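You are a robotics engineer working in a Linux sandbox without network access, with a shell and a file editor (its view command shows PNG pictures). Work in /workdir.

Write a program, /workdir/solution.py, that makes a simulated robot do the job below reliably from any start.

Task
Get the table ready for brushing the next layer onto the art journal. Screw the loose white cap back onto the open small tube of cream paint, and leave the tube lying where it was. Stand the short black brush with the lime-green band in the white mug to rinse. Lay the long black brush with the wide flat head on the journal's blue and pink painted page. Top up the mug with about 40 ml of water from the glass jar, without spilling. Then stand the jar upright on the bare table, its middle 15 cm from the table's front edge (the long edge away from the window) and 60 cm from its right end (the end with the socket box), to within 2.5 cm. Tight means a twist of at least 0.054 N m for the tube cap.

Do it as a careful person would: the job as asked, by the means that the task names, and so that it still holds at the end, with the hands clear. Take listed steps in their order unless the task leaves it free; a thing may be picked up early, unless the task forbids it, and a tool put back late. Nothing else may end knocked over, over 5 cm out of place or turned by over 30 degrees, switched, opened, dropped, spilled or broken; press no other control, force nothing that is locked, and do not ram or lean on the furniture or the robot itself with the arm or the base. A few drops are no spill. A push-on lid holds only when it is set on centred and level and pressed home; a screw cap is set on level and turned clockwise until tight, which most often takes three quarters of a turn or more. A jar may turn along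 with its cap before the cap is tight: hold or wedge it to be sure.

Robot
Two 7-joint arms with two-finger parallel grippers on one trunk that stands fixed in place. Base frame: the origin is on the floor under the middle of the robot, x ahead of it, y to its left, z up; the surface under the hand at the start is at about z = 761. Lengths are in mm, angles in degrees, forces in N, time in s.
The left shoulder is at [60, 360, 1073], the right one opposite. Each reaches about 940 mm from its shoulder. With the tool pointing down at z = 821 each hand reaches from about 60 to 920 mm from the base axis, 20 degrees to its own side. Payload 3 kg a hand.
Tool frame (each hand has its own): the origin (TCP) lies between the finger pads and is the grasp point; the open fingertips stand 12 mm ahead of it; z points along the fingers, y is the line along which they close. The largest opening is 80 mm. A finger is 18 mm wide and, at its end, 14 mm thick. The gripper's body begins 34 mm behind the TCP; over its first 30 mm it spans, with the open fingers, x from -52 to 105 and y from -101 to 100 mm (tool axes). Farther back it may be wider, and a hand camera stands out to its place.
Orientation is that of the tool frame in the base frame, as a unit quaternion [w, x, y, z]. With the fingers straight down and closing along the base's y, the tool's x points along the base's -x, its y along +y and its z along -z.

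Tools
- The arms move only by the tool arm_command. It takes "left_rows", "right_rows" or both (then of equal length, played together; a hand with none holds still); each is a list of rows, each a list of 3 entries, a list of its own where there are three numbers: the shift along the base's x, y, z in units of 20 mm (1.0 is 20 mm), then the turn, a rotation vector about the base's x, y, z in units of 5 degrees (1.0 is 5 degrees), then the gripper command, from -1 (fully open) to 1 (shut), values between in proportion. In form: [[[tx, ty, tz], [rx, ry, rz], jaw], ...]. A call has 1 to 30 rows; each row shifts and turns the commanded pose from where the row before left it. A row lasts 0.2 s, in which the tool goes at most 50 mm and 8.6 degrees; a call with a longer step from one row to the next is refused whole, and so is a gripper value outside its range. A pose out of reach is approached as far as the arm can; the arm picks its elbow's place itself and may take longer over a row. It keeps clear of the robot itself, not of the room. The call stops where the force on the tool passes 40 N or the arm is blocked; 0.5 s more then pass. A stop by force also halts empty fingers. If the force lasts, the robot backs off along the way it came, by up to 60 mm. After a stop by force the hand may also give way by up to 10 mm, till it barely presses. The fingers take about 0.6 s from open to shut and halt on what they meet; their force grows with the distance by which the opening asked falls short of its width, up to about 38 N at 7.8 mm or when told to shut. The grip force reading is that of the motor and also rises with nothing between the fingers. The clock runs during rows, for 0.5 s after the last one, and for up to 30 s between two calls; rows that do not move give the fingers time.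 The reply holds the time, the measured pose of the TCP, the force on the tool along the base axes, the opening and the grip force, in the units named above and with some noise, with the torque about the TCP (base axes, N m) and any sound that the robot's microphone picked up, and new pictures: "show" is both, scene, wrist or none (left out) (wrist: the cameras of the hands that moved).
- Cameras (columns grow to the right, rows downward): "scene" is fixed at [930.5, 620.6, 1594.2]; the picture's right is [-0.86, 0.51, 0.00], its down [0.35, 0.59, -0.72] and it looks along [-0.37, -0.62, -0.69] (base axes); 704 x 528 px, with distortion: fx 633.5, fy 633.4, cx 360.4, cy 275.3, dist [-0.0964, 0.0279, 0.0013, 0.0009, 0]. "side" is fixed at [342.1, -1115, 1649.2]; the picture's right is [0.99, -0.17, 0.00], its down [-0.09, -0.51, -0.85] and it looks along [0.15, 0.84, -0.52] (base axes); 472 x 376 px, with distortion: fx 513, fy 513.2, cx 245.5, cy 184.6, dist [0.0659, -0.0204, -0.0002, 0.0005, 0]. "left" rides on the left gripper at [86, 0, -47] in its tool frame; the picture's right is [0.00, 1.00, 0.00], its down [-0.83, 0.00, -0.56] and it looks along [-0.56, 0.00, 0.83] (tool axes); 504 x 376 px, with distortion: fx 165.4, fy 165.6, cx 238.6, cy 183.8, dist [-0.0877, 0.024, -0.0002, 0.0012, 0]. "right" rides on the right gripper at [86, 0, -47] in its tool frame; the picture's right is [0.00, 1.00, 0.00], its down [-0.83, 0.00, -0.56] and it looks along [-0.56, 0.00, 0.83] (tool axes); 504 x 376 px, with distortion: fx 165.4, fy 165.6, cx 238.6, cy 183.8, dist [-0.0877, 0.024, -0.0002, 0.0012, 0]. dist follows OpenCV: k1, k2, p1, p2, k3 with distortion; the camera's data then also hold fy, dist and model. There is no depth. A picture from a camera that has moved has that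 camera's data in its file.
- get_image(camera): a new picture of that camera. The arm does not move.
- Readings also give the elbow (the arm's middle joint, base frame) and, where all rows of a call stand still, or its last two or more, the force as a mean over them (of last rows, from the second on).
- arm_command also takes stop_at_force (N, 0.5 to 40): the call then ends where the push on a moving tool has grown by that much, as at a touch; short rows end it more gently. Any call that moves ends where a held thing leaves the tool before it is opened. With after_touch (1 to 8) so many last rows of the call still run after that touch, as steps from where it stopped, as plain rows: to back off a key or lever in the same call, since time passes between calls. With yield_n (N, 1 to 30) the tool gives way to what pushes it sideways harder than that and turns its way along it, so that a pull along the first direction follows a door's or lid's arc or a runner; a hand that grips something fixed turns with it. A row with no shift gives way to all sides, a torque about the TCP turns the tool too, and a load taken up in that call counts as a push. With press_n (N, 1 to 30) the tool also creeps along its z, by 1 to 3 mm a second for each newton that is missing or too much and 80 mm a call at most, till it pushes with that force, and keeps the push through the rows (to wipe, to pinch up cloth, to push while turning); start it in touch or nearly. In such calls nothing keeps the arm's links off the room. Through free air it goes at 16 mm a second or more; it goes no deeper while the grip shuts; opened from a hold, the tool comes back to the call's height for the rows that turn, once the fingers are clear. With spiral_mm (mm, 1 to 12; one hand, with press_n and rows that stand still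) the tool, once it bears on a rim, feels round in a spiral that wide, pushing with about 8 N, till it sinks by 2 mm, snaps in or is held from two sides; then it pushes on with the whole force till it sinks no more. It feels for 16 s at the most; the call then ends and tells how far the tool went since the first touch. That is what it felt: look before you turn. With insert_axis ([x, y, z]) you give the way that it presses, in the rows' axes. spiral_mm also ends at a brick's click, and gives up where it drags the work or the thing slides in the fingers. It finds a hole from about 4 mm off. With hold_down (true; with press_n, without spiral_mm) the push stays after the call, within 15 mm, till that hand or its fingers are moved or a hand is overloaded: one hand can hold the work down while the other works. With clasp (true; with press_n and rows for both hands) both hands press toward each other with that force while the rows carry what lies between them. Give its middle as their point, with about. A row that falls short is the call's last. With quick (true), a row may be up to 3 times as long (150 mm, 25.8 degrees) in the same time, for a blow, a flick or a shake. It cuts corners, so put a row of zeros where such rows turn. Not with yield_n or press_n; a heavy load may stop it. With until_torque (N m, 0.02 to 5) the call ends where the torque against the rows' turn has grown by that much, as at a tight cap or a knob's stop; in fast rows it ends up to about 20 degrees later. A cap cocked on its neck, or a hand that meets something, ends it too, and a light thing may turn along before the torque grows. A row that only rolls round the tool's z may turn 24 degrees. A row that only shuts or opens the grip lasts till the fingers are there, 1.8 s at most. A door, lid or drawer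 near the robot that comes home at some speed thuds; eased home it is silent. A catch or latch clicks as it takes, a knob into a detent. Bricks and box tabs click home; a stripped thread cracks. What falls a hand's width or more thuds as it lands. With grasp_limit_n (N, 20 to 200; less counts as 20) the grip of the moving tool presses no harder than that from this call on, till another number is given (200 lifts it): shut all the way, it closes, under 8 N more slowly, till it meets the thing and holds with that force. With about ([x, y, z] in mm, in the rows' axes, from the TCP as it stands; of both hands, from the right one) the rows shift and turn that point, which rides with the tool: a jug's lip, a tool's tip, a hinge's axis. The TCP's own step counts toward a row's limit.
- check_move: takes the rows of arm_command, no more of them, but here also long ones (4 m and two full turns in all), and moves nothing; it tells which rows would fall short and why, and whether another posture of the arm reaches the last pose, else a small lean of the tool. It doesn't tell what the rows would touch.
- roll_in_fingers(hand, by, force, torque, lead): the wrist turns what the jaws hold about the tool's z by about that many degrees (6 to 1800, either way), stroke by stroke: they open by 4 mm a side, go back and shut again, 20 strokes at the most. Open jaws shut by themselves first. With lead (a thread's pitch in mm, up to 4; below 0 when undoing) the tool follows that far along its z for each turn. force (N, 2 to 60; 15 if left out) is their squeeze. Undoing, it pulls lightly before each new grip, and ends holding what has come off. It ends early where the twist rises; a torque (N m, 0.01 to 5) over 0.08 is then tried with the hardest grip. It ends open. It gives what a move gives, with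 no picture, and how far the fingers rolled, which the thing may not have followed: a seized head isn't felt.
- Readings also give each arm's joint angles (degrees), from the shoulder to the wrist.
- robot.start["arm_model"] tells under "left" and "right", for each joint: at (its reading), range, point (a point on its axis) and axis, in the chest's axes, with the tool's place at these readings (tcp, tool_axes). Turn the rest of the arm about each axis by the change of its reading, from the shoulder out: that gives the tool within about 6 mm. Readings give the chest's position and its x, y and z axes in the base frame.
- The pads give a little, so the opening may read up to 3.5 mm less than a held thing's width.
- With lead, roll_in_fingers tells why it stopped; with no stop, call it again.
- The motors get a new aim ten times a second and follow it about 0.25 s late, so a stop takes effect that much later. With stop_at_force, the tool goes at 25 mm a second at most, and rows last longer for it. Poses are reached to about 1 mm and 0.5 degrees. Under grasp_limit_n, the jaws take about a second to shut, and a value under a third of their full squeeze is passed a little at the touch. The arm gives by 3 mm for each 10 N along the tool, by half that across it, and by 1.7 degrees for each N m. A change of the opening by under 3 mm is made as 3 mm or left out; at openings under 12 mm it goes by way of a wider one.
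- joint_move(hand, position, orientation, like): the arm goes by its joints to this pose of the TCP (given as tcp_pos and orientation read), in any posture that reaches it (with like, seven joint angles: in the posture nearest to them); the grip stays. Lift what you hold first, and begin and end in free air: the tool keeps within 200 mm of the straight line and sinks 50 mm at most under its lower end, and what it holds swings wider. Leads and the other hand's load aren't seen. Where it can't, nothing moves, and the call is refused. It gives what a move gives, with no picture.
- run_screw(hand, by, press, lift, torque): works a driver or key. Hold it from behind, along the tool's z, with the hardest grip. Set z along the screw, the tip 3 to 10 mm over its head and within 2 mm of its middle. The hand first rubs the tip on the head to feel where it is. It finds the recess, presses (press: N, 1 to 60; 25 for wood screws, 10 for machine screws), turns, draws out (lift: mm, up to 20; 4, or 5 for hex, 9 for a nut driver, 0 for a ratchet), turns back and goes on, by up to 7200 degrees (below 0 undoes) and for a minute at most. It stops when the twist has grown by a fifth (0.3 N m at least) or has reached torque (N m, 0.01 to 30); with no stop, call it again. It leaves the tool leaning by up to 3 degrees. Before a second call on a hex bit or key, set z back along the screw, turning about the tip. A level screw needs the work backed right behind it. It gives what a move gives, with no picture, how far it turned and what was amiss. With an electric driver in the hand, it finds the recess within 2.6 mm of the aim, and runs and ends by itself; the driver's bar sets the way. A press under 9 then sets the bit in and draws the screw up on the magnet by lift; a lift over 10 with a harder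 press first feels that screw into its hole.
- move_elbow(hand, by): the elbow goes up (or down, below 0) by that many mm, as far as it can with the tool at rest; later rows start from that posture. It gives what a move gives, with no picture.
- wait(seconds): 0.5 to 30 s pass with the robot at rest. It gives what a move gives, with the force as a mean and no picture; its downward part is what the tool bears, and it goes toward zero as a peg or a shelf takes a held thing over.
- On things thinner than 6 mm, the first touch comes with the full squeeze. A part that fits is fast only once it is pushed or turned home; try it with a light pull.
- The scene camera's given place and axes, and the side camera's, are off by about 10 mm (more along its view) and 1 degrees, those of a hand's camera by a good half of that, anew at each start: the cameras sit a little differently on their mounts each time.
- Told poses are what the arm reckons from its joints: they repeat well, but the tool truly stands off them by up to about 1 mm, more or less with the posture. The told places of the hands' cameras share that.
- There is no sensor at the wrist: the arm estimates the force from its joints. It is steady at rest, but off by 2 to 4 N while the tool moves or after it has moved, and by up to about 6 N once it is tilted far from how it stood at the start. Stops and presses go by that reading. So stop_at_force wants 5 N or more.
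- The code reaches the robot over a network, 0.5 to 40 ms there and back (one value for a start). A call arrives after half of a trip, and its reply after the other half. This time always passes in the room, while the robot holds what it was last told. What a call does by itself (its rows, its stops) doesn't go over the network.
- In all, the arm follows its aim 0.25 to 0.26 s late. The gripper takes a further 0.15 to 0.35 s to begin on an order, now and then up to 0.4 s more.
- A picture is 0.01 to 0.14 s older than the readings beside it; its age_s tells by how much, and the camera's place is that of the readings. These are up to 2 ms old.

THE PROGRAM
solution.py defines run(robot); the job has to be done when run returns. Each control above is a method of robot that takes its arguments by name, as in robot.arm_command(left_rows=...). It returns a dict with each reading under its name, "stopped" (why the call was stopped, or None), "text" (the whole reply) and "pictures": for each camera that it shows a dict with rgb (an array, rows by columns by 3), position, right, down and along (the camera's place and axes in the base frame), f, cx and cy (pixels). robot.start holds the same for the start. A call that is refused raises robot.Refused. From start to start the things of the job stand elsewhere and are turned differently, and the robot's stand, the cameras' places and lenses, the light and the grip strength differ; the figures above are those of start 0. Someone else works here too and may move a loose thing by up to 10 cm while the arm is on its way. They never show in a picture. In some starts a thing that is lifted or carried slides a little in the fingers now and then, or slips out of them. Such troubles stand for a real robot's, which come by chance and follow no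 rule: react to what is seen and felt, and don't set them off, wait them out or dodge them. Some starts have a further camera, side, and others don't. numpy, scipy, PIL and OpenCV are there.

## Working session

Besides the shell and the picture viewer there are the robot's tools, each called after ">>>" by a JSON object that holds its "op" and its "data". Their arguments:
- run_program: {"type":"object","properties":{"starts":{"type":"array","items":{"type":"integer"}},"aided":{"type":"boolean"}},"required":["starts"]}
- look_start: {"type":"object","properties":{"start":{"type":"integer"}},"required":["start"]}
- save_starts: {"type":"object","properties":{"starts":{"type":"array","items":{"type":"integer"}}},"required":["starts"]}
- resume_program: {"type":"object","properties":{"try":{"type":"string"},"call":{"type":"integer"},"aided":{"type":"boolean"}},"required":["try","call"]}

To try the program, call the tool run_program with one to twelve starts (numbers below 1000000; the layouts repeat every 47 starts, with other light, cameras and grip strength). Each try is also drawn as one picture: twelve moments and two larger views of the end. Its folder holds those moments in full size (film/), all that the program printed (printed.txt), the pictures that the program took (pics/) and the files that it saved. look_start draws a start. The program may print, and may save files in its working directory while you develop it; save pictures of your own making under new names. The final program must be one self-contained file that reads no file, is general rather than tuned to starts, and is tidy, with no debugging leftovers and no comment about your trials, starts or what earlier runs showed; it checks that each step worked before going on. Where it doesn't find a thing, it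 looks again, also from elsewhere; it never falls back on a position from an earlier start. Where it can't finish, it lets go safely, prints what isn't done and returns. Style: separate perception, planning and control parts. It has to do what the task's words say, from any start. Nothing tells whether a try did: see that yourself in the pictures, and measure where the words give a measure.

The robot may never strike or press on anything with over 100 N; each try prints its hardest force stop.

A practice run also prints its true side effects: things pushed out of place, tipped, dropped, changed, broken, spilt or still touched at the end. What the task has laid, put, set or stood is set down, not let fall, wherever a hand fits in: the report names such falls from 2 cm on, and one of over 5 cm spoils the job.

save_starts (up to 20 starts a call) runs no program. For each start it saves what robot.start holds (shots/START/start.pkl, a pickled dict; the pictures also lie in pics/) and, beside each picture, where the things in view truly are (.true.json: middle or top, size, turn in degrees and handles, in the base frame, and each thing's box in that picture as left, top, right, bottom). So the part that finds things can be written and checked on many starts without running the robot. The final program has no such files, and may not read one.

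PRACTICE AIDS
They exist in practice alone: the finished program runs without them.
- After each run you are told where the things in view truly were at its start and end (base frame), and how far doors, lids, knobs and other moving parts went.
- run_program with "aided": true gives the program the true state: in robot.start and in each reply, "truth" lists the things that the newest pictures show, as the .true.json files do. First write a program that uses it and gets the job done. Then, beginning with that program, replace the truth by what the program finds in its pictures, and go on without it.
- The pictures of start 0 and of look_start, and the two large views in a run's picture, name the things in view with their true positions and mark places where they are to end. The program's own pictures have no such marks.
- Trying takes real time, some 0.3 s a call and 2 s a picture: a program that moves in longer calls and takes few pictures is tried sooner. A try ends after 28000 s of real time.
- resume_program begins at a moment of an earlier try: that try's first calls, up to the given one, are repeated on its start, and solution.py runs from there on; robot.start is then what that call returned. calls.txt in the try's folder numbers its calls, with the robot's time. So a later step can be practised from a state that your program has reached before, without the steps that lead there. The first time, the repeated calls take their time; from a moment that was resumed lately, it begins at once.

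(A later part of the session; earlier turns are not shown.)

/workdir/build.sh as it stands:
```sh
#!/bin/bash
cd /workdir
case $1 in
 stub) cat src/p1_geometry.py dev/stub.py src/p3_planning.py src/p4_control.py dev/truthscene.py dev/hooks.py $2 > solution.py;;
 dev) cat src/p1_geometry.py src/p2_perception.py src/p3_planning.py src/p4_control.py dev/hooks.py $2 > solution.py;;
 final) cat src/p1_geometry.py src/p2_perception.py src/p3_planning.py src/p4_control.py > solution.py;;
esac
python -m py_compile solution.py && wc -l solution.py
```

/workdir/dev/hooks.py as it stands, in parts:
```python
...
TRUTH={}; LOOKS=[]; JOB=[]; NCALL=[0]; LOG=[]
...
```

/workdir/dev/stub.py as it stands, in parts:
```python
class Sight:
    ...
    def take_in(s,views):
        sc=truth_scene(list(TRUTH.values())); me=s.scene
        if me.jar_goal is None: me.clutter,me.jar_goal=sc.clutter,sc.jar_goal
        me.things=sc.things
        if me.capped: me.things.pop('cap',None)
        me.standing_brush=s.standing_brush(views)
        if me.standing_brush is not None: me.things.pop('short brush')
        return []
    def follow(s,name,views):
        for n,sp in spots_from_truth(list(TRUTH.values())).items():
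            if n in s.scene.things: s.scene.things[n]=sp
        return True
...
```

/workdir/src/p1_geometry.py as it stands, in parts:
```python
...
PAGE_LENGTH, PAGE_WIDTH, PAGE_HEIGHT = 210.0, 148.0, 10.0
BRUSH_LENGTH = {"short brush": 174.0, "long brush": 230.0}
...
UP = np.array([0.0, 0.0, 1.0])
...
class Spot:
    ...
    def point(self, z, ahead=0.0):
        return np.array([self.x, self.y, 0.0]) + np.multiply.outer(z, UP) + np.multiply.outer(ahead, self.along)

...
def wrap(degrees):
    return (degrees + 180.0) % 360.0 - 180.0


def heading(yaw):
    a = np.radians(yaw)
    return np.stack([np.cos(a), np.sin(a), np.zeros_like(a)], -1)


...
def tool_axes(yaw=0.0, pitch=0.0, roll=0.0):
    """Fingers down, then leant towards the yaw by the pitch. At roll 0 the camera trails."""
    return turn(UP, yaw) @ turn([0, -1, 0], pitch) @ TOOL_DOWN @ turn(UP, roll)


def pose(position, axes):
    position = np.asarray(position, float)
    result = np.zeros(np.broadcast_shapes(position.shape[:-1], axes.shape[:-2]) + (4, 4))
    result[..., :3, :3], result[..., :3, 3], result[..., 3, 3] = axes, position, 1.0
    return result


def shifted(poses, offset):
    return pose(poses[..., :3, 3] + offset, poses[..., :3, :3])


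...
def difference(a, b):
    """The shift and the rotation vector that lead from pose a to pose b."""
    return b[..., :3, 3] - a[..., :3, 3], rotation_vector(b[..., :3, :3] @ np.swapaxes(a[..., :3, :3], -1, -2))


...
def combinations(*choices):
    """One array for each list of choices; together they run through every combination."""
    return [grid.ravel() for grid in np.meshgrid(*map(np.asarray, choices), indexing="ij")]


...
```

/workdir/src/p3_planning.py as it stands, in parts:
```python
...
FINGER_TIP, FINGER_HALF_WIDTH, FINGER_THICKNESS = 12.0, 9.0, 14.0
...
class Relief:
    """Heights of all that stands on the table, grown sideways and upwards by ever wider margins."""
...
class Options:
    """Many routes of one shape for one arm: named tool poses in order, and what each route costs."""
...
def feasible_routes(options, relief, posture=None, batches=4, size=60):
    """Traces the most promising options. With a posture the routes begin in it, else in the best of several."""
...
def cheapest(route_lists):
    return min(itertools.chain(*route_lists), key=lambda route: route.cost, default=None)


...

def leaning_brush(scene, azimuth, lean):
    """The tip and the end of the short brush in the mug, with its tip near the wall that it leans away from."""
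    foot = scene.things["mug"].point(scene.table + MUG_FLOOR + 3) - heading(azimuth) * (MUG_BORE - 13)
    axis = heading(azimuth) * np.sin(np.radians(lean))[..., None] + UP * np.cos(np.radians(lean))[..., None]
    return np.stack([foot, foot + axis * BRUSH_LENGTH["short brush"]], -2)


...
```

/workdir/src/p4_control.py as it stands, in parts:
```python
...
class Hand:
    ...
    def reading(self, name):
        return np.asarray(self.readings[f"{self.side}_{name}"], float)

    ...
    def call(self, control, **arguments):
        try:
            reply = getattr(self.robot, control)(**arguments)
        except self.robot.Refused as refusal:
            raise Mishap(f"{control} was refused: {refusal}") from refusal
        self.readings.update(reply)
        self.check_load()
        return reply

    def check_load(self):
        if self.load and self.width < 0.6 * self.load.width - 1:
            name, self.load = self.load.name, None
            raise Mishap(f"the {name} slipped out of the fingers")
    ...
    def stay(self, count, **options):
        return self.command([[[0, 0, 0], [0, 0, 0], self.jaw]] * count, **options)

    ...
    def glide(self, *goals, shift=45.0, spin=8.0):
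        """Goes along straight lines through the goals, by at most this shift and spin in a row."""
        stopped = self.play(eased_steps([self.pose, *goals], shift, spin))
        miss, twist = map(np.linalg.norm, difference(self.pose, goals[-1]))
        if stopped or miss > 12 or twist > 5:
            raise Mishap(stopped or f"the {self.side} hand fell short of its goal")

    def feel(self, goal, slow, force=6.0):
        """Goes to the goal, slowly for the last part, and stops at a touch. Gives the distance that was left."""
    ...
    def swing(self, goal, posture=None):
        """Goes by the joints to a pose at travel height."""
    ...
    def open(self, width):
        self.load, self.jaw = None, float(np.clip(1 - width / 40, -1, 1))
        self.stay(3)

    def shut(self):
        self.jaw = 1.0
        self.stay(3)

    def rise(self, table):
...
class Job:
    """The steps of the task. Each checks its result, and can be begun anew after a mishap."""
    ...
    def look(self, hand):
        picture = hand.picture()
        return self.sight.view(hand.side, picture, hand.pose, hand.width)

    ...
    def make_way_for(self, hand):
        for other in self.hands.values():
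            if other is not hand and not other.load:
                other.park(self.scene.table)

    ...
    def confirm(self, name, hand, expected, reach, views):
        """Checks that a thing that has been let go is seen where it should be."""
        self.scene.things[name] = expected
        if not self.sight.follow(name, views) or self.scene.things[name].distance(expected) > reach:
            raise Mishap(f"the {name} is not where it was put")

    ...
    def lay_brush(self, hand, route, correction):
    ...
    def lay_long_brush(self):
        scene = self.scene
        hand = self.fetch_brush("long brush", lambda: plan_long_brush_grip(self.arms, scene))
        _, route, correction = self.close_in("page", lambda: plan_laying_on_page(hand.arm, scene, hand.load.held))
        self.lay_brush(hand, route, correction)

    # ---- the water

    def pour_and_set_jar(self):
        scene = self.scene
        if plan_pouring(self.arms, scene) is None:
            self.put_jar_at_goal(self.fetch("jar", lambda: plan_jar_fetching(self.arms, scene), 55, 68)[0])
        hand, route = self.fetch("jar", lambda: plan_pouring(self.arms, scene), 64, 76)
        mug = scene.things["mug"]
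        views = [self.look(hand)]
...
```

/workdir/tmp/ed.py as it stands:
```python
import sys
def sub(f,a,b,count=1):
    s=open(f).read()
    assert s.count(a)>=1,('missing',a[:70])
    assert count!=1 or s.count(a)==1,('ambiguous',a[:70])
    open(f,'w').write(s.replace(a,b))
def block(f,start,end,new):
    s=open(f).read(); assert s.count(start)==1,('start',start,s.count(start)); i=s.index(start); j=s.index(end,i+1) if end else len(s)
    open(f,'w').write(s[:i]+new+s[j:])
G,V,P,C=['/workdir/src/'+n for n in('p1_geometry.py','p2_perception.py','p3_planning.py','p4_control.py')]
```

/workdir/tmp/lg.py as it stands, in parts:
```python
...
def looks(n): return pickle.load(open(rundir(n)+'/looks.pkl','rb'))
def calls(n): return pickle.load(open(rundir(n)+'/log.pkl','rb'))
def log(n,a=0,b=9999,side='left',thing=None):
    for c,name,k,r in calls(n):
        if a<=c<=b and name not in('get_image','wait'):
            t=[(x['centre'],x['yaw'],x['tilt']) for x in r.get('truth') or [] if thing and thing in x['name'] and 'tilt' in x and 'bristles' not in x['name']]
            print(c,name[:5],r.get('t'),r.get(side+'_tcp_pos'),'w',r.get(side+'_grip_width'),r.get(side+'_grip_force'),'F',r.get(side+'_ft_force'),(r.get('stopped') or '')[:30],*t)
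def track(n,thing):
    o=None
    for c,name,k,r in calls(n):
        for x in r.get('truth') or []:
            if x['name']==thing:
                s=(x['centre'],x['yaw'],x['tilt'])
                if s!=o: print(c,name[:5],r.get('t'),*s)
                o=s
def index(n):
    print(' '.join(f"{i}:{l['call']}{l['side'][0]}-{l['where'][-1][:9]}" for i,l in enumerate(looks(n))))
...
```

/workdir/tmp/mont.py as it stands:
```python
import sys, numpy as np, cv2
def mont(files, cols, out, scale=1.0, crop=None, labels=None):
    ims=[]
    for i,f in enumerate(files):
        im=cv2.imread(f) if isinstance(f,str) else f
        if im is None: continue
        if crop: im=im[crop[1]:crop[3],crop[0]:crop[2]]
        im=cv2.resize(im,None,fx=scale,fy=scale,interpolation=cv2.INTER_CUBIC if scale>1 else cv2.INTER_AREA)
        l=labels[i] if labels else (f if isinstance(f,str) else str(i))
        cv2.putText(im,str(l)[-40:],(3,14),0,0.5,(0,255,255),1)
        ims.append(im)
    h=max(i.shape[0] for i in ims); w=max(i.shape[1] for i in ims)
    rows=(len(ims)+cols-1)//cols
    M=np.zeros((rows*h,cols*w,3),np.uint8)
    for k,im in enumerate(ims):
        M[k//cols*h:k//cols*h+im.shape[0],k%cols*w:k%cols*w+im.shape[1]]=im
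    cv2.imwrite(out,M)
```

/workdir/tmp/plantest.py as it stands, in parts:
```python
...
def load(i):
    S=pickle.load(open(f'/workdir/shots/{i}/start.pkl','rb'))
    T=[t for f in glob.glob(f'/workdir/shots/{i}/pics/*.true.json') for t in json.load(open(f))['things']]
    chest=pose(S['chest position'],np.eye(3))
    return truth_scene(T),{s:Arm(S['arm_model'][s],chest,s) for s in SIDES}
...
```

View /workdir/runs/015_start5/film.png

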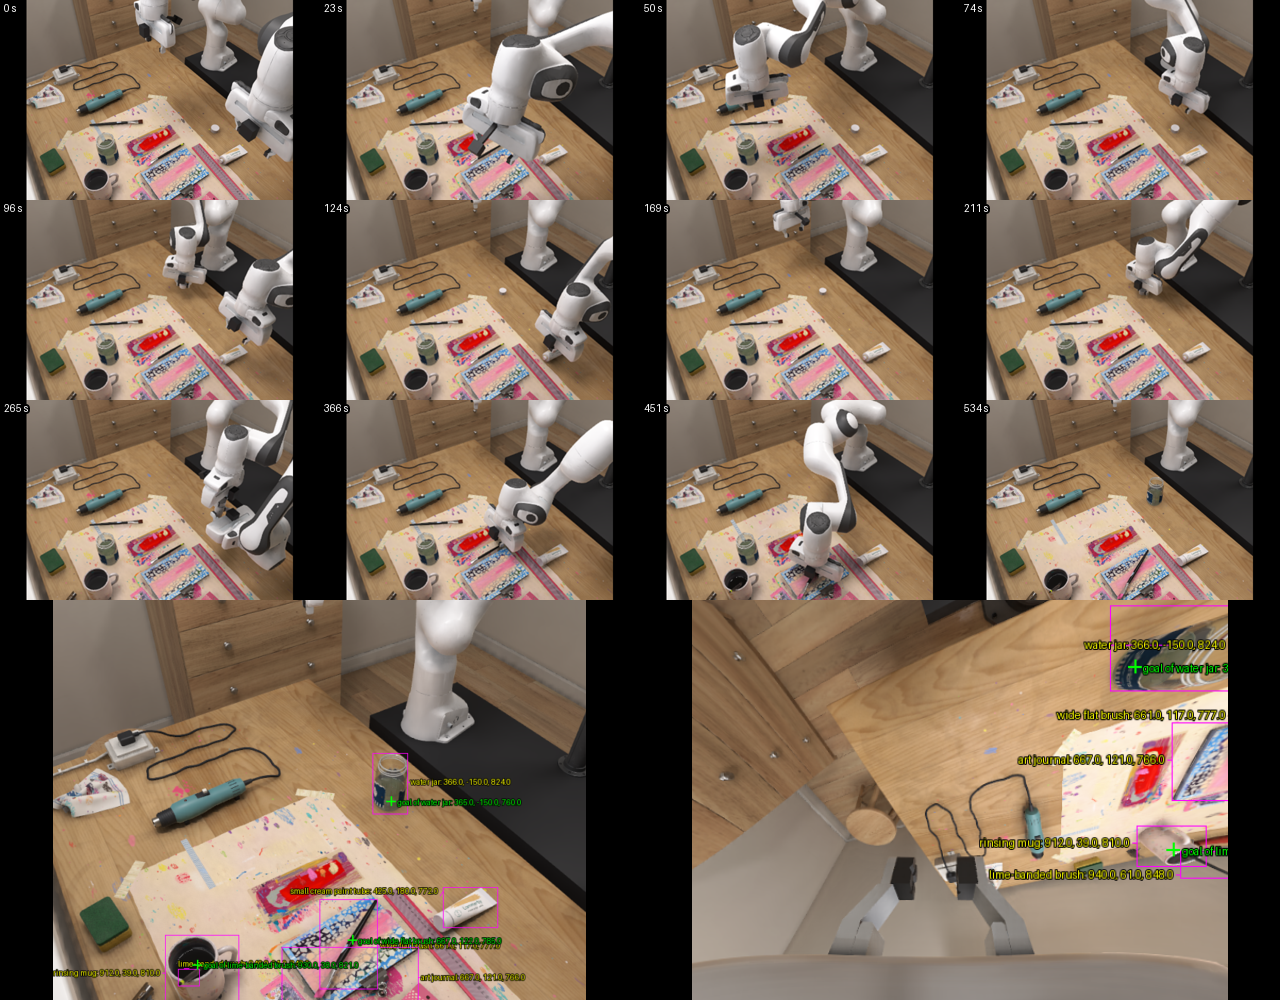

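```bash
cd /workdir && cat > tmp/t2.py <<'E'
from lg import *
index(15)
log(15,68,80,'left','small cream')
print()
log(15,112,135,'left','small cream')
o=None
for c,name,k,r in calls(15):
    for x in r.get('truth') or []:
        if x['name']=='clip lever':
            s=str(x)
            if s!=o: print(c,s[:260])
            o=s
track(15,'wide flat brush')
E
cd tmp; python t2.py
```

```text
0:6l-look_arou 1:9l-look_arou 2:12l-look_arou 3:15l-look_arou 4:20l-look_arou 5:27r-look_arou 6:30r-look_arou 7:33r-look_arou 8:36r-look_arou 9:39r-look_arou 10:44r-look_arou 11:49r-close_in 12:52r-close_in 13:55r-close_in 14:65l-close_in 15:68l-close_in 16:71l-close_in 17:90l-look_arou 18:93l-look_arou 19:96l-look_arou 20:99l-look_arou 21:104l-look_arou 22:111r-look_arou 23:114r-look_arou 24:117r-look_arou 25:120r-look_arou 26:123r-look_arou 27:128r-look_arou 28:133r-close_in 29:136r-close_in 30:139r-close_in 31:149l-close_in 32:152l-close_in 33:155l-close_in 34:164l-cap_tube 35:168r-set_cap_o 36:171r-set_cap_o 37:174r-set_cap_o 38:182r-screw_on 39:193l-put_tube_ 40:198l-close_in 41:201l-close_in 42:204l-close_in 43:218l-close_in 44:221l-close_in 45:228l-stand_sho 46:231l-stand_sho 47:237r-close_in 48:240r-close_in 49:243r-close_in 50:251r-close_in 51:254r-close_in 52:257r-close_in 53:265r-lay_brush 54:271l-close_in 55:274l-close_in 56:277l-close_in 57:284l-pour_and_ 58:287l-pour_and_ 59:290l-pour 60:293l-pour 61:296l-pour 62:300l-pour_and_ 63:304l-put_jar_a 64:311l-put_jar_a 65:314l-put_jar_a
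69 arm_c 97.8 [448.4, 180.0, 830.8] w 66.0 0.1 F [-1.2, 1.3, 1.9]  ([430.0, 180.0, 772.0], -90.0, 82)
72 arm_c 99.8 [447.4, 179.9, 819.5] w 66.0 0.0 F [0.3, 0.1, 1.5]  ([430.0, 180.0, 772.0], -90.0, 82)
73 arm_c 102.3 [448.6, 179.9, 781.6] w 66.0 0.1 F [0.1, -1.7, 3.6]  ([430.0, 180.0, 772.0], -90.0, 82)
74 arm_c 104.2 [447.6, 179.8, 775.8] w 66.0 0.0 F [2.0, 1.4, 0.6]  ([430.0, 180.0, 772.0], -90.0, 82)
75 arm_c 105.8 [447.6, 179.8, 775.7] w 39.6 35.2 F [2.0, 1.4, 0.8]  ([430.0, 180.0, 772.0], -90.0, 82)
76 arm_c 107.9 [448.2, 179.9, 829.8] w 28.3 0.2 F [0.1, 0.5, -0.3] stopped in row 8 (left hand):  ([411.0, 177.0, 772.0], -90.0, 83)
77 arm_c 109.4 [448.1, 179.6, 829.9] w 0.0 25.2 F [0.5, -0.5, -0.4]  ([411.0, 177.0, 772.0], -90.0, 83)
78 arm_c 111.7 [448.2, 179.6, 829.9] w 0.0 25.2 F [1.0, 0.9, 0.1]  ([411.0, 177.0, 772.0], -90.0, 83)
79 arm_c 114.0 [448.3, 179.5, 829.8] w 0.0 25.8 F [1.4, 1.7, 1.3]  ([411.0, 177.0, 772.0], -90.0, 83)
80 arm_c 115.6 [448.3, 179.6, 829.8] w 0.0 25.5 F [1.1, 1.7, 1.1]  ([411.0, 177.0, 772.0], -90.0, 83)

112 arm_c 168.5 [350.2, 529.9, 1110.7] w 79.6 0.1 F [1.6, -1.1, -1.7]  ([411.0, 177.0, 772.0], -90.0, 83)
115 arm_c 172.1 [349.8, 530.0, 1110.8] w 79.6 0.1 F [0.2, 2.0, 0.1]  ([411.0, 177.0, 772.0], -90.0, 83)
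118 arm_c 175.9 [349.8, 529.9, 1110.9] w 79.6 0.1 F [1.4, 0.3, 0.5]  ([411.0, 177.0, 772.0], -90.0, 83)
121 arm_c 178.9 [350.0, 530.0, 1110.7] w 79.6 0.1 F [2.8, 0.5, 0.4]  ([411.0, 177.0, 772.0], -90.0, 83)
124 arm_c 181.7 [350.2, 529.8, 1110.7] w 79.6 0.1 F [1.6, 0.3, 1.0]  ([411.0, 177.0, 772.0], -90.0, 83)
125 joint 185.3 [350.1, 529.9, 1110.7] w 79.6 0.1 F [1.1, -1.0, -0.2]  ([411.0, 177.0, 772.0], -90.0, 83)
126 arm_c 187.0 [350.2, 529.8, 1110.7] w 79.6 0.1 F [2.4, -0.3, -1.3]  ([411.0, 177.0, 772.0], -90.0, 83)
129 arm_c 190.5 [350.3, 529.9, 1110.7] w 79.6 0.2 F [0.1, -0.1, 0.4]  ([411.0, 177.0, 772.0], -90.0, 83)
130 joint 196.1 [350.0, 529.8, 1110.8] w 79.6 0.0 F [1.1, 1.6, 1.0]  ([411.0, 177.0, 772.0], -90.0, 83)
131 arm_c 197.7 [350.1, 529.9, 1110.7] w 79.6 0.0 F [1.1, 1.6, 1.0]  ([411.0, 177.0, 772.0], -90.0, 83)
134 arm_c 200.7 [349.9, 530.0, 1110.8] w 79.6 0.1 F [-0.3, 1.6, -0.2]  ([411.0, 177.0, 772.0], -90.0, 83)
1 {'name': 'clip lever', 'centre': [670.0, 201.0, 777.0], 'moves': 'turns', 'axis': [-1.0, -0.02, 0.0], 'pivot': [670.0, 206.0, 770.0], 'now': -1.5, 'shut_open': [-31.0, 30.0]}
206 {'name': 'clip lever', 'centre': [670.0, 201.0, 777.0], 'moves': 'turns', 'axis': [-1.0, -0.02, 0.0], 'pivot': [670.0, 206.0, 770.0], 'now': -1.4, 'shut_open': [-31.0, 30.0]}
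207 {'name': 'clip lever', 'centre': [670.0, 201.0, 777.0], 'moves': 'turns', 'axis': [-1.0, -0.02, 0.0], 'pivot': [670.0, 206.0, 770.0], 'now': -1.5, 'shut_open': [-31.0, 30.0]}
209 {'name': 'clip lever', 'centre': [670.0, 201.0, 777.0], 'moves': 'turns', 'axis': [-1.0, -0.02, 0.0], 'pivot': [669.0, 206.0, 770.0], 'now': -1.4, 'shut_open': [-31.0, 30.0]}
210 {'name': 'clip lever', 'centre': [670.0, 201.0, 777.0], 'moves': 'turns', 'axis': [-1.0, -0.02, 0.0], 'pivot': [669.0, 206.0, 770.0], 'now': -1.5, 'shut_open': [-31.0, 30.0]}
219 {'name': 'clip lever', 'centre': [1034.0, 2.0, 773.0], 'moves': 'turns', 'axis': [-0.87, -0.5, 0.0], 'pivot': [1030.0, 8.0, 769.0], 'now': -31.0, 'shut_open': [-31.0, 30.0]}
232 {'name': 'clip lever', 'centre': [670.0, 201.0, 777.0], 'moves': 'turns', 'axis': [-1.0, -0.02, 0.0], 'pivot': [669.0, 206.0, 770.0], 'now': -1.5, 'shut_open': [-31.0, 30.0]}
279 {'name': 'clip lever', 'centre': [1034.0, 2.0, 773.0], 'moves': 'turns', 'axis': [-0.87, -0.5, 0.0], 'pivot': [1030.0, 8.0, 769.0], 'now': -31.0, 'shut_open': [-31.0, 30.0]}
1 joint 2.1 [751.0, -228.0, 767.0] 153.0 1
246 arm_c 428.5 [751.0, -228.0, 767.0] 153.0 33
247 arm_c 430.2 [749.0, -228.0, 807.0] 153.0 33
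248 arm_c 433.2 [750.0, -228.0, 1084.0] 153.0 33
249 joint 438.1 [598.0, 68.0, 1084.0] 28.0 33
252 arm_c 441.1 [660.0, 117.0, 906.0] 28.0 33
253 wait 442.1 [660.0, 117.0, 907.0] 28.0 33
255 arm_c 443.1 [660.0, 118.0, 818.0] 28.0 33
256 wait 444.1 [660.0, 117.0, 817.0] 28.0 33
258 arm_c 444.9 [661.0, 118.0, 817.0] 28.0 32
259 arm_c 447.0 [660.0, 118.0, 790.0] 28.0 33
260 arm_c 449.7 [660.0, 118.0, 777.0] 28.0 32
261 arm_c 451.3 [661.0, 117.0, 777.0] 28.0 42
```

```bash
cd /workdir && cat > tmp/t2.py <<'E'
from lg import *
import os
for d in sorted(glob.glob('/workdir/runs/*/log.pkl')):
    n=d.split('/')[3]; o=None; out=[]
    for c,name,k,r in pickle.load(open(d,'rb')):
        for x in r.get('truth') or []:
            if x['name']=='wide flat brush':
                s=x['tilt']
                if s!=o: out.append((c,s,r.get('left_grip_width'),r.get('right_grip_width')))
                o=s; X=x
    print(n,out)
print(X)
log(15,243,247,'right','wide flat')
E
cd tmp; python t2.py; python - <<'E'
from lg import *
L=looks(15)
ims=[np.ascontiguousarray(L[i]['pic']['rgb'][:,:,::-1]) for i in (48,49,52,53)]
mont(ims,2,'/workdir/tmp/m1.png',1.6)
E
```

```text
008_start21 [(1, 1, 80.0, 80.0)]
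010_start0 [(1, 1, 80.2, 80.2), (172, 2, 30.4, 10.6), (178, 1, 30.4, 23.6)]
010_start21 [(1, 1, 80.0, 80.0)]
011_start0 [(1, 1, 80.2, 80.2)]
012_start0 [(1, 1, 80.2, 80.2)]
013_start1 [(1, 1, 80.2, 80.2), (178, 2, 65.7, 10.6), (182, 1, 65.7, 23.6)]
013_start2 [(1, 1, 80.0, 80.0)]
013_start3 [(1, 1, 80.1, 80.1)]
013_start4 [(1, 1, 80.0, 80.0), (167, 0, 65.8, 11.0), (170, 4, 65.8, 11.0), (172, 1, 65.8, 11.0), (173, 0, 65.8, 11.0), (176, 1, 65.8, 11.0)]
014_start18 [(1, 1, 80.1, 80.1)]
014_start2 [(1, 1, 80.0, 80.0)]
014_start4 [(1, 1, 80.0, 80.0)]
014_start8 [(1, 1, 80.0, 80.0), (21, 0, 80.0, 72.2)]
015_start5 [(1, 1, 80.0, 80.0), (246, 33, 29.6, 8.5), (258, 32, 29.6, 8.5), (259, 33, 29.6, 8.5), (260, 32, 29.6, 8.5), (261, 42, 29.6, 23.5)]
{'name': 'wide flat brush', 'centre': [661.0, 117.0, 777.0], 'size': [214.0, 19.0, 12.0], 'yaw': 28.0, 'tilt': 42, 'foot_top_z': [763.0, 790.0]}
244 arm_c 423.9 [739.7, -221.9, 789.9] w 21.8 0.1 F [0.8, 0.9, -1.3]  ([751.0, -228.0, 767.0], 153.0, 1)
245 arm_c 427.0 [740.1, -221.8, 774.2] w 21.8 0.1 F [1.0, -0.1, -0.8]  ([751.0, -228.0, 767.0], 153.0, 1)
246 arm_c 428.5 [740.1, -221.7, 774.1] w 8.5 34.7 F [1.0, -0.2, -0.8]  ([751.0, -228.0, 767.0], 153.0, 33)
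247 arm_c 430.2 [738.2, -222.2, 813.7] w 8.5 35.4 F [0.6, 1.4, -1.7]  ([749.0, -228.0, 807.0], 153.0, 33)
```

View /workdir/tmp/m1.png

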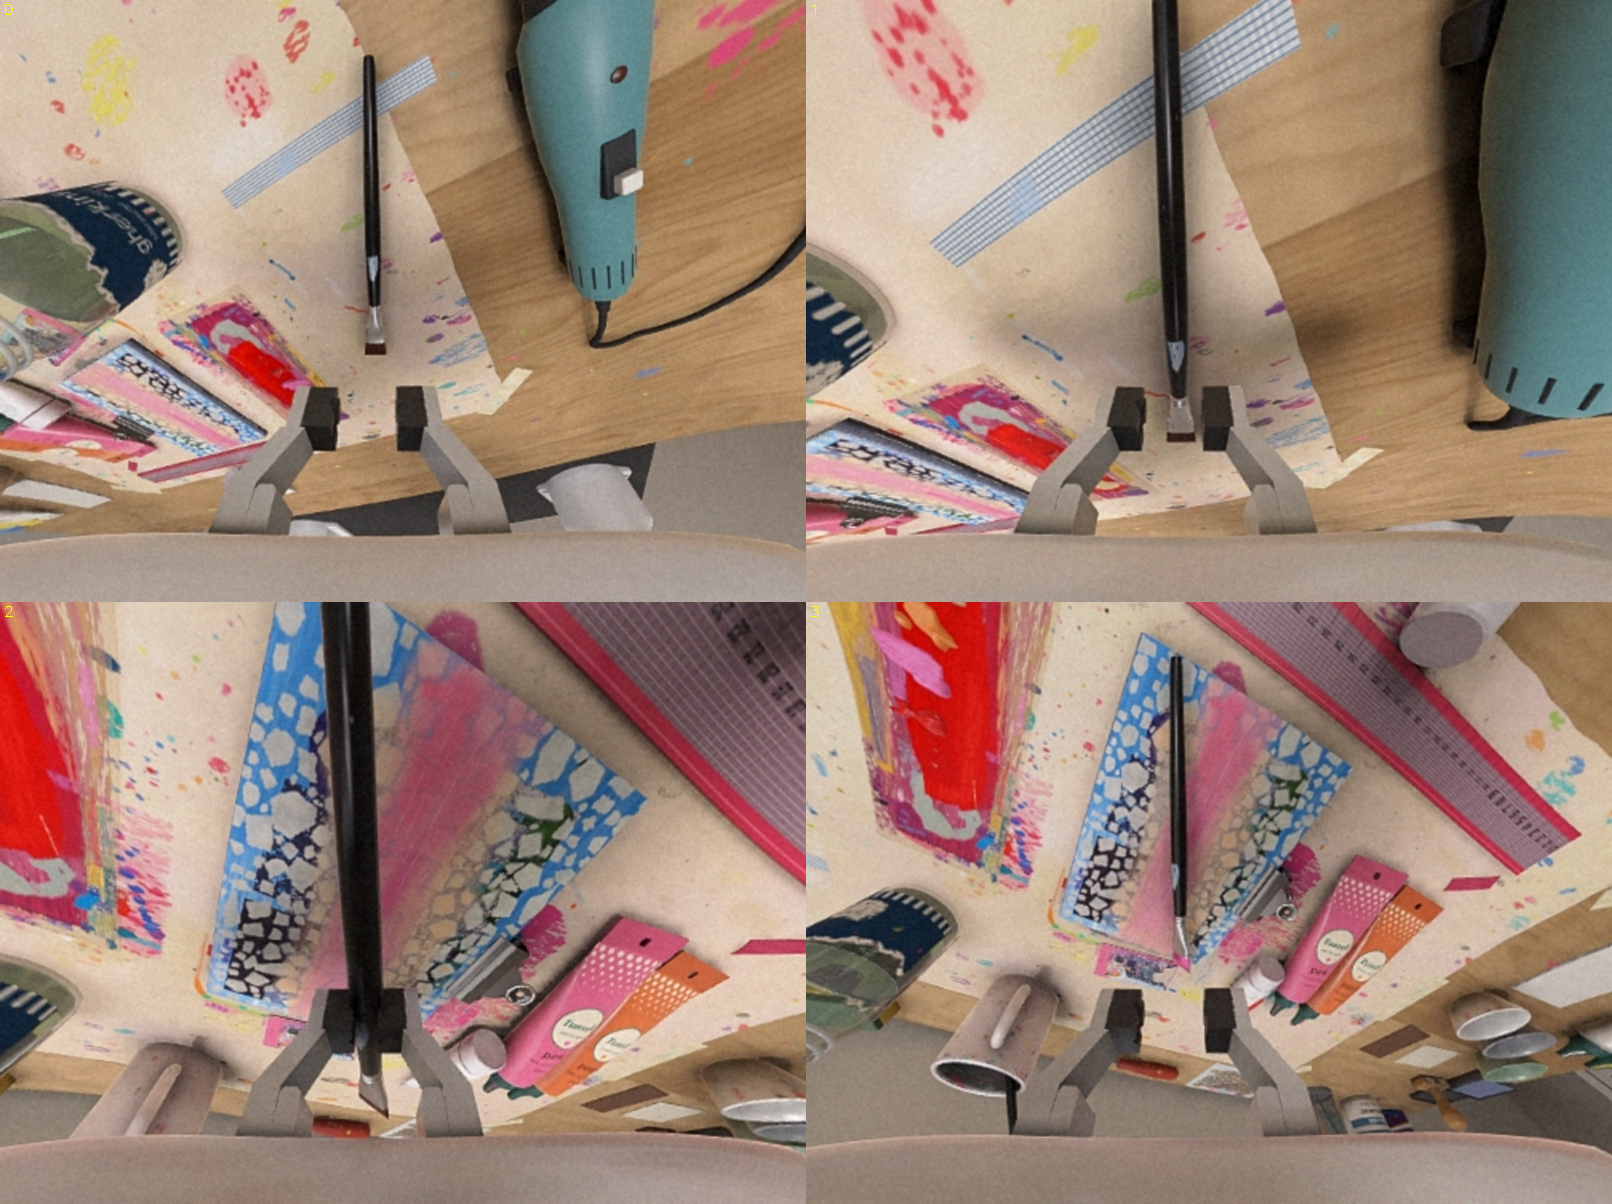

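```bash
cd /workdir && cat > tmp/x1.py <<'E'
def _run(robot):
    job=Job(robot); job.sight.take_in([]); sc=job.scene; h=job.hands['right']
    job.make_way_for(h)
    T=lambda: TRUTH['wide flat brush']
    def at(reach,lat,z,dyaw=0):
        job.sight.follow('',[]); b=sc.things['long brush']
        yaw=b.yaw if abs(wrap(b.yaw))<100 else b.yaw+180
        return pose(b.point(761+12+z,115-reach)+heading(b.yaw+90)*lat,tool_axes(yaw+dyaw))
    h.swing(at(110,0,300)); h.glide(at(110,0,100)); job.look(h)
    def flatten():
        h.glide(at(24,0,25)); h.open(0); g=h.feel(at(24,0,3),slow=18,force=5); t=T()['tilt']; h.glide(at(24,0,25)); print('   flatten gap',round(g,1),t,T()['tilt'],T()['centre'],T()['yaw'])
    for method in ('fast','slow'):
      for reach,lat,z in [(110,0,1),(110,1,1),(110,-1,1),(110,2.5,1),(110,-2.5,1),(110,0,2.5),(110,1.5,2.5),(110,0,0),(110,1.5,0),(70,0,1),(70,1.5,1),(70,-1.5,1),(150,0,1),(150,1.5,1),(150,-1.5,1),(28,0,1),(28,1.5,1),(28,-1.5,1)]:
        op=22 if reach>50 else 30
        h.open(op); h.glide(at(reach,lat,22),shift=25); h.glide(at(reach,lat,z),shift=6); z0=h.pose[2,3]-773
        if method=='fast': h.shut()
        else:
            h.jaw=1.; h.stay(3,grasp_limit_n=20)
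        w,f,t=h.width,float(h.reading('grip_force')),T()['tilt']
        h.glide(shifted(h.pose,UP*6)); t2=T()['tilt']; h.glide(shifted(h.pose,-UP*5.5))
        h.open(op); h.glide(shifted(h.pose,UP*22))
        print(method,reach,lat,round(z0,1),'w',w,f,'tilt',t,t2,T()['tilt'])
        if T()['tilt']>15: flatten()
E
./build.sh stub tmp/x1.py
```

```text
1453 solution.py
```

>>> {"op": "run_program", "data": {"starts": [22], "aided": true}}

```text
start 22: the program ran to its end; ended at 381 s after 317 calls; force stops 1, the hardest at 40 N; side effects: none; picture: runs/016_start22/film.png
truly, at the start (base frame, mm): small cream paint tube middle [480.0, 180.0, 772.0], turned -90.0 degrees; lime-banded brush middle [688.0, 29.0, 766.0], turned 1.0 degrees; rinsing mug middle [883.0, 5.0, 810.0], turned -100.0 degrees; wide flat brush middle [602.0, -258.0, 767.0], turned 4.0 degrees; art journal middle [717.0, 122.0, 766.0], turned -89.0 degrees; water jar middle [869.0, -191.0, 825.0], turned -117.0 degrees; table front top [395.0, 100.0, 760.0], turned -90.0 degrees; pink grid ruler middle [574.0, 229.0, 762.0], turned -91.0 degrees; cream paint dab middle [639.0, -62.0, 765.0], slid to -0.0 (shut 0.0, open 1.0); clip lever middle [720.0, 201.0, 777.0], turned to -1.5 degrees (shut -31.0, open 30.0); peach paint dab middle [665.0, -68.0, 765.0], slid to -0.0 (shut 0.0, open 1.0); bulldog clip middle [719.0, 210.0, 769.0], turned -89.0 degrees; wide flat brush bristles middle [717.0, -251.0, 766.0], turned to 0.1 degrees (shut -45.0, open 45.0); pink paint dab middle [686.0, -71.0, 765.0], slid to -0.0 (shut 0.0, open 1.0); large pink paint tube middle [732.0, 287.0, 774.0], turned -82.0 degrees; ribbon offcut middle [623.0, 371.0, 762.0],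 its own corners [[605.0, 388.0, 762.0], [628.0, 350.0, 762.0], [641.0, 355.0, 762.0], [618.0, 393.0, 762.0]], 100% lying open
truly, at the end (base frame, mm): small cream paint tube middle [480.0, 180.0, 772.0], turned -90.0 degrees; lime-banded brush middle [688.0, 29.0, 766.0], turned 1.0 degrees; rinsing mug middle [883.0, 5.0, 810.0], turned -100.0 degrees; wide flat brush middle [605.0, -215.0, 767.0], turned -25.0 degrees; art journal middle [717.0, 122.0, 766.0], turned -89.0 degrees; water jar middle [869.0, -191.0, 825.0], turned -117.0 degrees; table front top [395.0, 100.0, 760.0], turned -90.0 degrees; wide flat brush bristles middle [708.0, -265.0, 766.0], turned to 0.1 degrees (shut -45.0, open 45.0); heat tool switch middle [786.0, -371.0, 816.0], slid to 0.0 (shut 0.0, open 12.0); heat tool middle [792.0, -370.0, 786.0], turned 2.0 degrees; pink paint dab middle [686.0, -71.0, 765.0], slid to -0.0 (shut 0.0, open 1.0); red paint dab middle [713.0, -71.0, 765.0], slid to -0.0 (shut 0.0, open 1.0); peach paint dab middle [665.0, -68.0, 765.0], slid to -0.0 (shut 0.0, open 1.0); cream paint dab middle [639.0, -62.0, 765.0], slid to -0.0 (shut 0.0, open 1.0); paint palette middle [709.0, -56.0, 762.0], turned -92.0 degrees; lime-banded brush bristles middle [775.0, 31.0, 765.0], turned to 0.1 degrees (shut -45.0, open 45.0)
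truly, parts that move: cream paint dab slides from 0 (shut) to 1 (open) mm: -0 at the start, -0 to -0 on the way, -0 at the end; clip lever turns from -31 (shut) to 30 (open) degrees: -1.5 at the start, -1.5 to -1.5 on the way, -1.5 at the end; peach paint dab slides from 0 (shut) to 1 (open) mm: -0 at the start, -0 to -0 on the way, -0 at the end; wide flat brush bristles turns from -45 (shut) to 45 (open) degrees: 0.1 at the start, -2.1 to 0.1 on the way, 0.1 at the end; pink paint dab slides from 0 (shut) to 1 (open) mm: -0 at the start, -0 to -0 on the way, -0 at the end; red paint dab slides from 0 (shut) to 1 (open) mm: -0 at the start, -0 to -0 on the way, -0 at the end; heat tool switch slides from 0 (shut) to 12 (open) mm: 0 at the start, 0 to 0 on the way, 0 at the end; lime-banded brush bristles turns from -45 (shut) to 45 (open) degrees: 0.1 at the start, 0.1 to 0.1 on the way, 0.1 at the end
fast 110 0 1.2 w 11.0 26.2 tilt 1 1 1
fast 110 1 1.8 w 8.8 25.9 tilt 33 33 42
   flatten gap 5.2 4 1 [601.0, -249.0, 767.0] -2.0
fast 110 -1 1.6 w 11.0 26.0 tilt 2 2 1
fast 110 2.5 1.2 w 8.8 26.3 tilt 35 35 42
   flatten gap 4.8 4 1 [601.0, -240.0, 767.0] -7.0
fast 110 -2.5 1.0 w 10.8 26.1 tilt 1 1 1
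fast 110 0 2.7 w 11.0 26.7 tilt 1 1 1
fast 110 1.5 2.1 w 11.0 26.1 tilt 2 2 1
fast 110 0 0.2 w 10.8 25.8 tilt 1 1 1
fast 110 1.5 0.5 w 8.8 26.0 tilt 33 33 42
   flatten gap 5.3 4 1 [601.0, -233.0, 767.0] -12.0
fast 70 0 0.6 w 10.5 26.2 tilt 1 1 1
fast 70 1.5 0.7 w 10.2 25.9 tilt 2 2 1
fast 70 -1.5 0.7 w 10.5 26.2 tilt 1 1 1
fast 150 0 0.9 w 9.5 25.7 tilt 1 1 1
fast 150 1.5 1.2 w 9.5 25.7 tilt 0 6 42
   flatten gap 5.2 4 1 [603.0, -223.0, 767.0] -17.0
fast 150 -1.5 1.7 w 7.8 25.6 tilt 34 34 42
   flatten gap 5.1 4 1 [605.0, -216.0, 767.0] -23.0
fast 28 0 0.5 w 17.5 25.8 tilt 1 1 1
fast 28 1.5 1.8 w 17.0 25.5 tilt 1 1 1
fast 28 -1.5 1.8 w 17.2 25.7 tilt 1 1 1
slow 110 0 0.8 w 11.0 16.6 tilt 1 1 1
slow 110 1 1.1 w 10.8 18.2 tilt 4 4 0
slow 110 -1 0.9 w 10.8 17.9 tilt 3 3 0
slow 110 2.5 0.8 w 10.8 17.9 tilt 5 5 0
slow 110 -2.5 1.1 w 11.0 17.3 tilt 1 1 1
slow 110 0 2.6 w 11.0 17.6 tilt 1 1 1
slow 110 1.5 2.9 w 11.0 18.3 tilt 1 1 1
  STOP 233 arm_command stopped in row 1 (right hand): the force on the tool passed its limit at 40 N (the readings are from after the stop); the commanded pose is now the measured one
slow 110 0 0.4 w 15.0 0.1 tilt 1 1 1
slow 110 1.5 0.4 w 10.8 17.9 tilt 3 3 0
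slow 70 0 1.3 w 10.5 18.2 tilt 1 1 1
slow 70 1.5 0.6 w 10.5 18.5 tilt 1 1 1
slow 70 -1.5 0.6 w 10.5 18.2 tilt 1 1 1
slow 150 0 0.9 w 9.8 16.5 tilt 1 1 1
slow 150 1.5 1.1 w 9.5 17.7 tilt 1 1 1
slow 150 -1.5 1.2 w 9.5 18.7 tilt 1 1 1
slow 28 0 1.0 w 17.5 17.1 tilt 1 2 1
slow 28 1.5 1.7 w 17.5 17.5 tilt 1 1 1
slow 28 -1.5 0.7 w 17.5 17.3 tilt 1 0 1
cpu 1
```

```bash
cd /workdir && export OMP_NUM_THREADS=1 OPENBLAS_NUM_THREADS=1; cat > tmp/e.py <<'E'
exec(open('/workdir/tmp/ed.py').read())
sub(P,'def leaning_brush(scene','''def plan_head_touch(arm, scene, start, posture):
    """Lowers the shut fingers onto the ferrule of the laid long brush, which settles its head flat."""
    brush = scene.things["long brush"]
    yaw, pitch = combinations(brush.yaw + np.arange(0.0, 360, 90), [0.0, -10, 10])
    ferrule = brush.point(scene.table + PAGE_HEIGHT + 4, BRUSH_LENGTH["long brush"] / 2 - 25)
    finals = pose(ferrule + UP * FINGER_TIP, tool_axes(yaw, pitch))
    poses = {"start": np.tile(start, (len(yaw), 1, 1)), "above": shifted(finals, UP * 90), "near": shifted(finals, UP * 26), "final": finals}
    cost = np.linalg.norm(difference(start, finals)[1], axis=1) / 90 + np.abs(pitch) / 5
    return cheapest([feasible_routes(Options(arm, poses, cost, 0, "final"), Relief(scene, ["long brush"]), posture)])


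def leaning_brush(scene''')
sub(C,'''        self.readings.update(reply)
        self.check_load()
        return reply

    def check_load(self):
        if self.load and self.width < 0.6 * self.load.width - 1:
''','''        self.readings.update(reply)
        self.check_load(reply["stopped"] or "")
        return reply

    def check_load(self, stopped=""):
        if self.load and (self.width < 0.6 * self.load.width - 1 or "left the tool" in stopped and self.side in stopped):
''')
sub(C,'''        self.jaw = 1.0
        self.stay(3)
''','''        """Meets the thing gently, so that it does not roll or jump, then squeezes fully."""
        self.jaw = 1.0
        for limit in (20, 200):
            self.stay(3, grasp_limit_n=limit)
''')
sub(C,'''        self.lay_brush(hand, route, correction)

    # ---- the water''','''        self.lay_brush(hand, route, correction)
        route = plan_head_touch(hand.arm, scene, hand.pose, hand.posture)
        if route:
            hand.open(0)
            hand.glide(route.poses["above"], route.poses["near"])
            print("  dbg touch", round(hand.feel(route.poses["final"], slow=20, force=5.0), 1))
            hand.glide(route.poses["above"], shift=20.0)
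            self.confirm("long brush", hand, scene.things["long brush"], 25, [self.look(hand)])

    # ---- the water''')
E
python tmp/e.py; ./build.sh stub
```

```text
1450 solution.py
```

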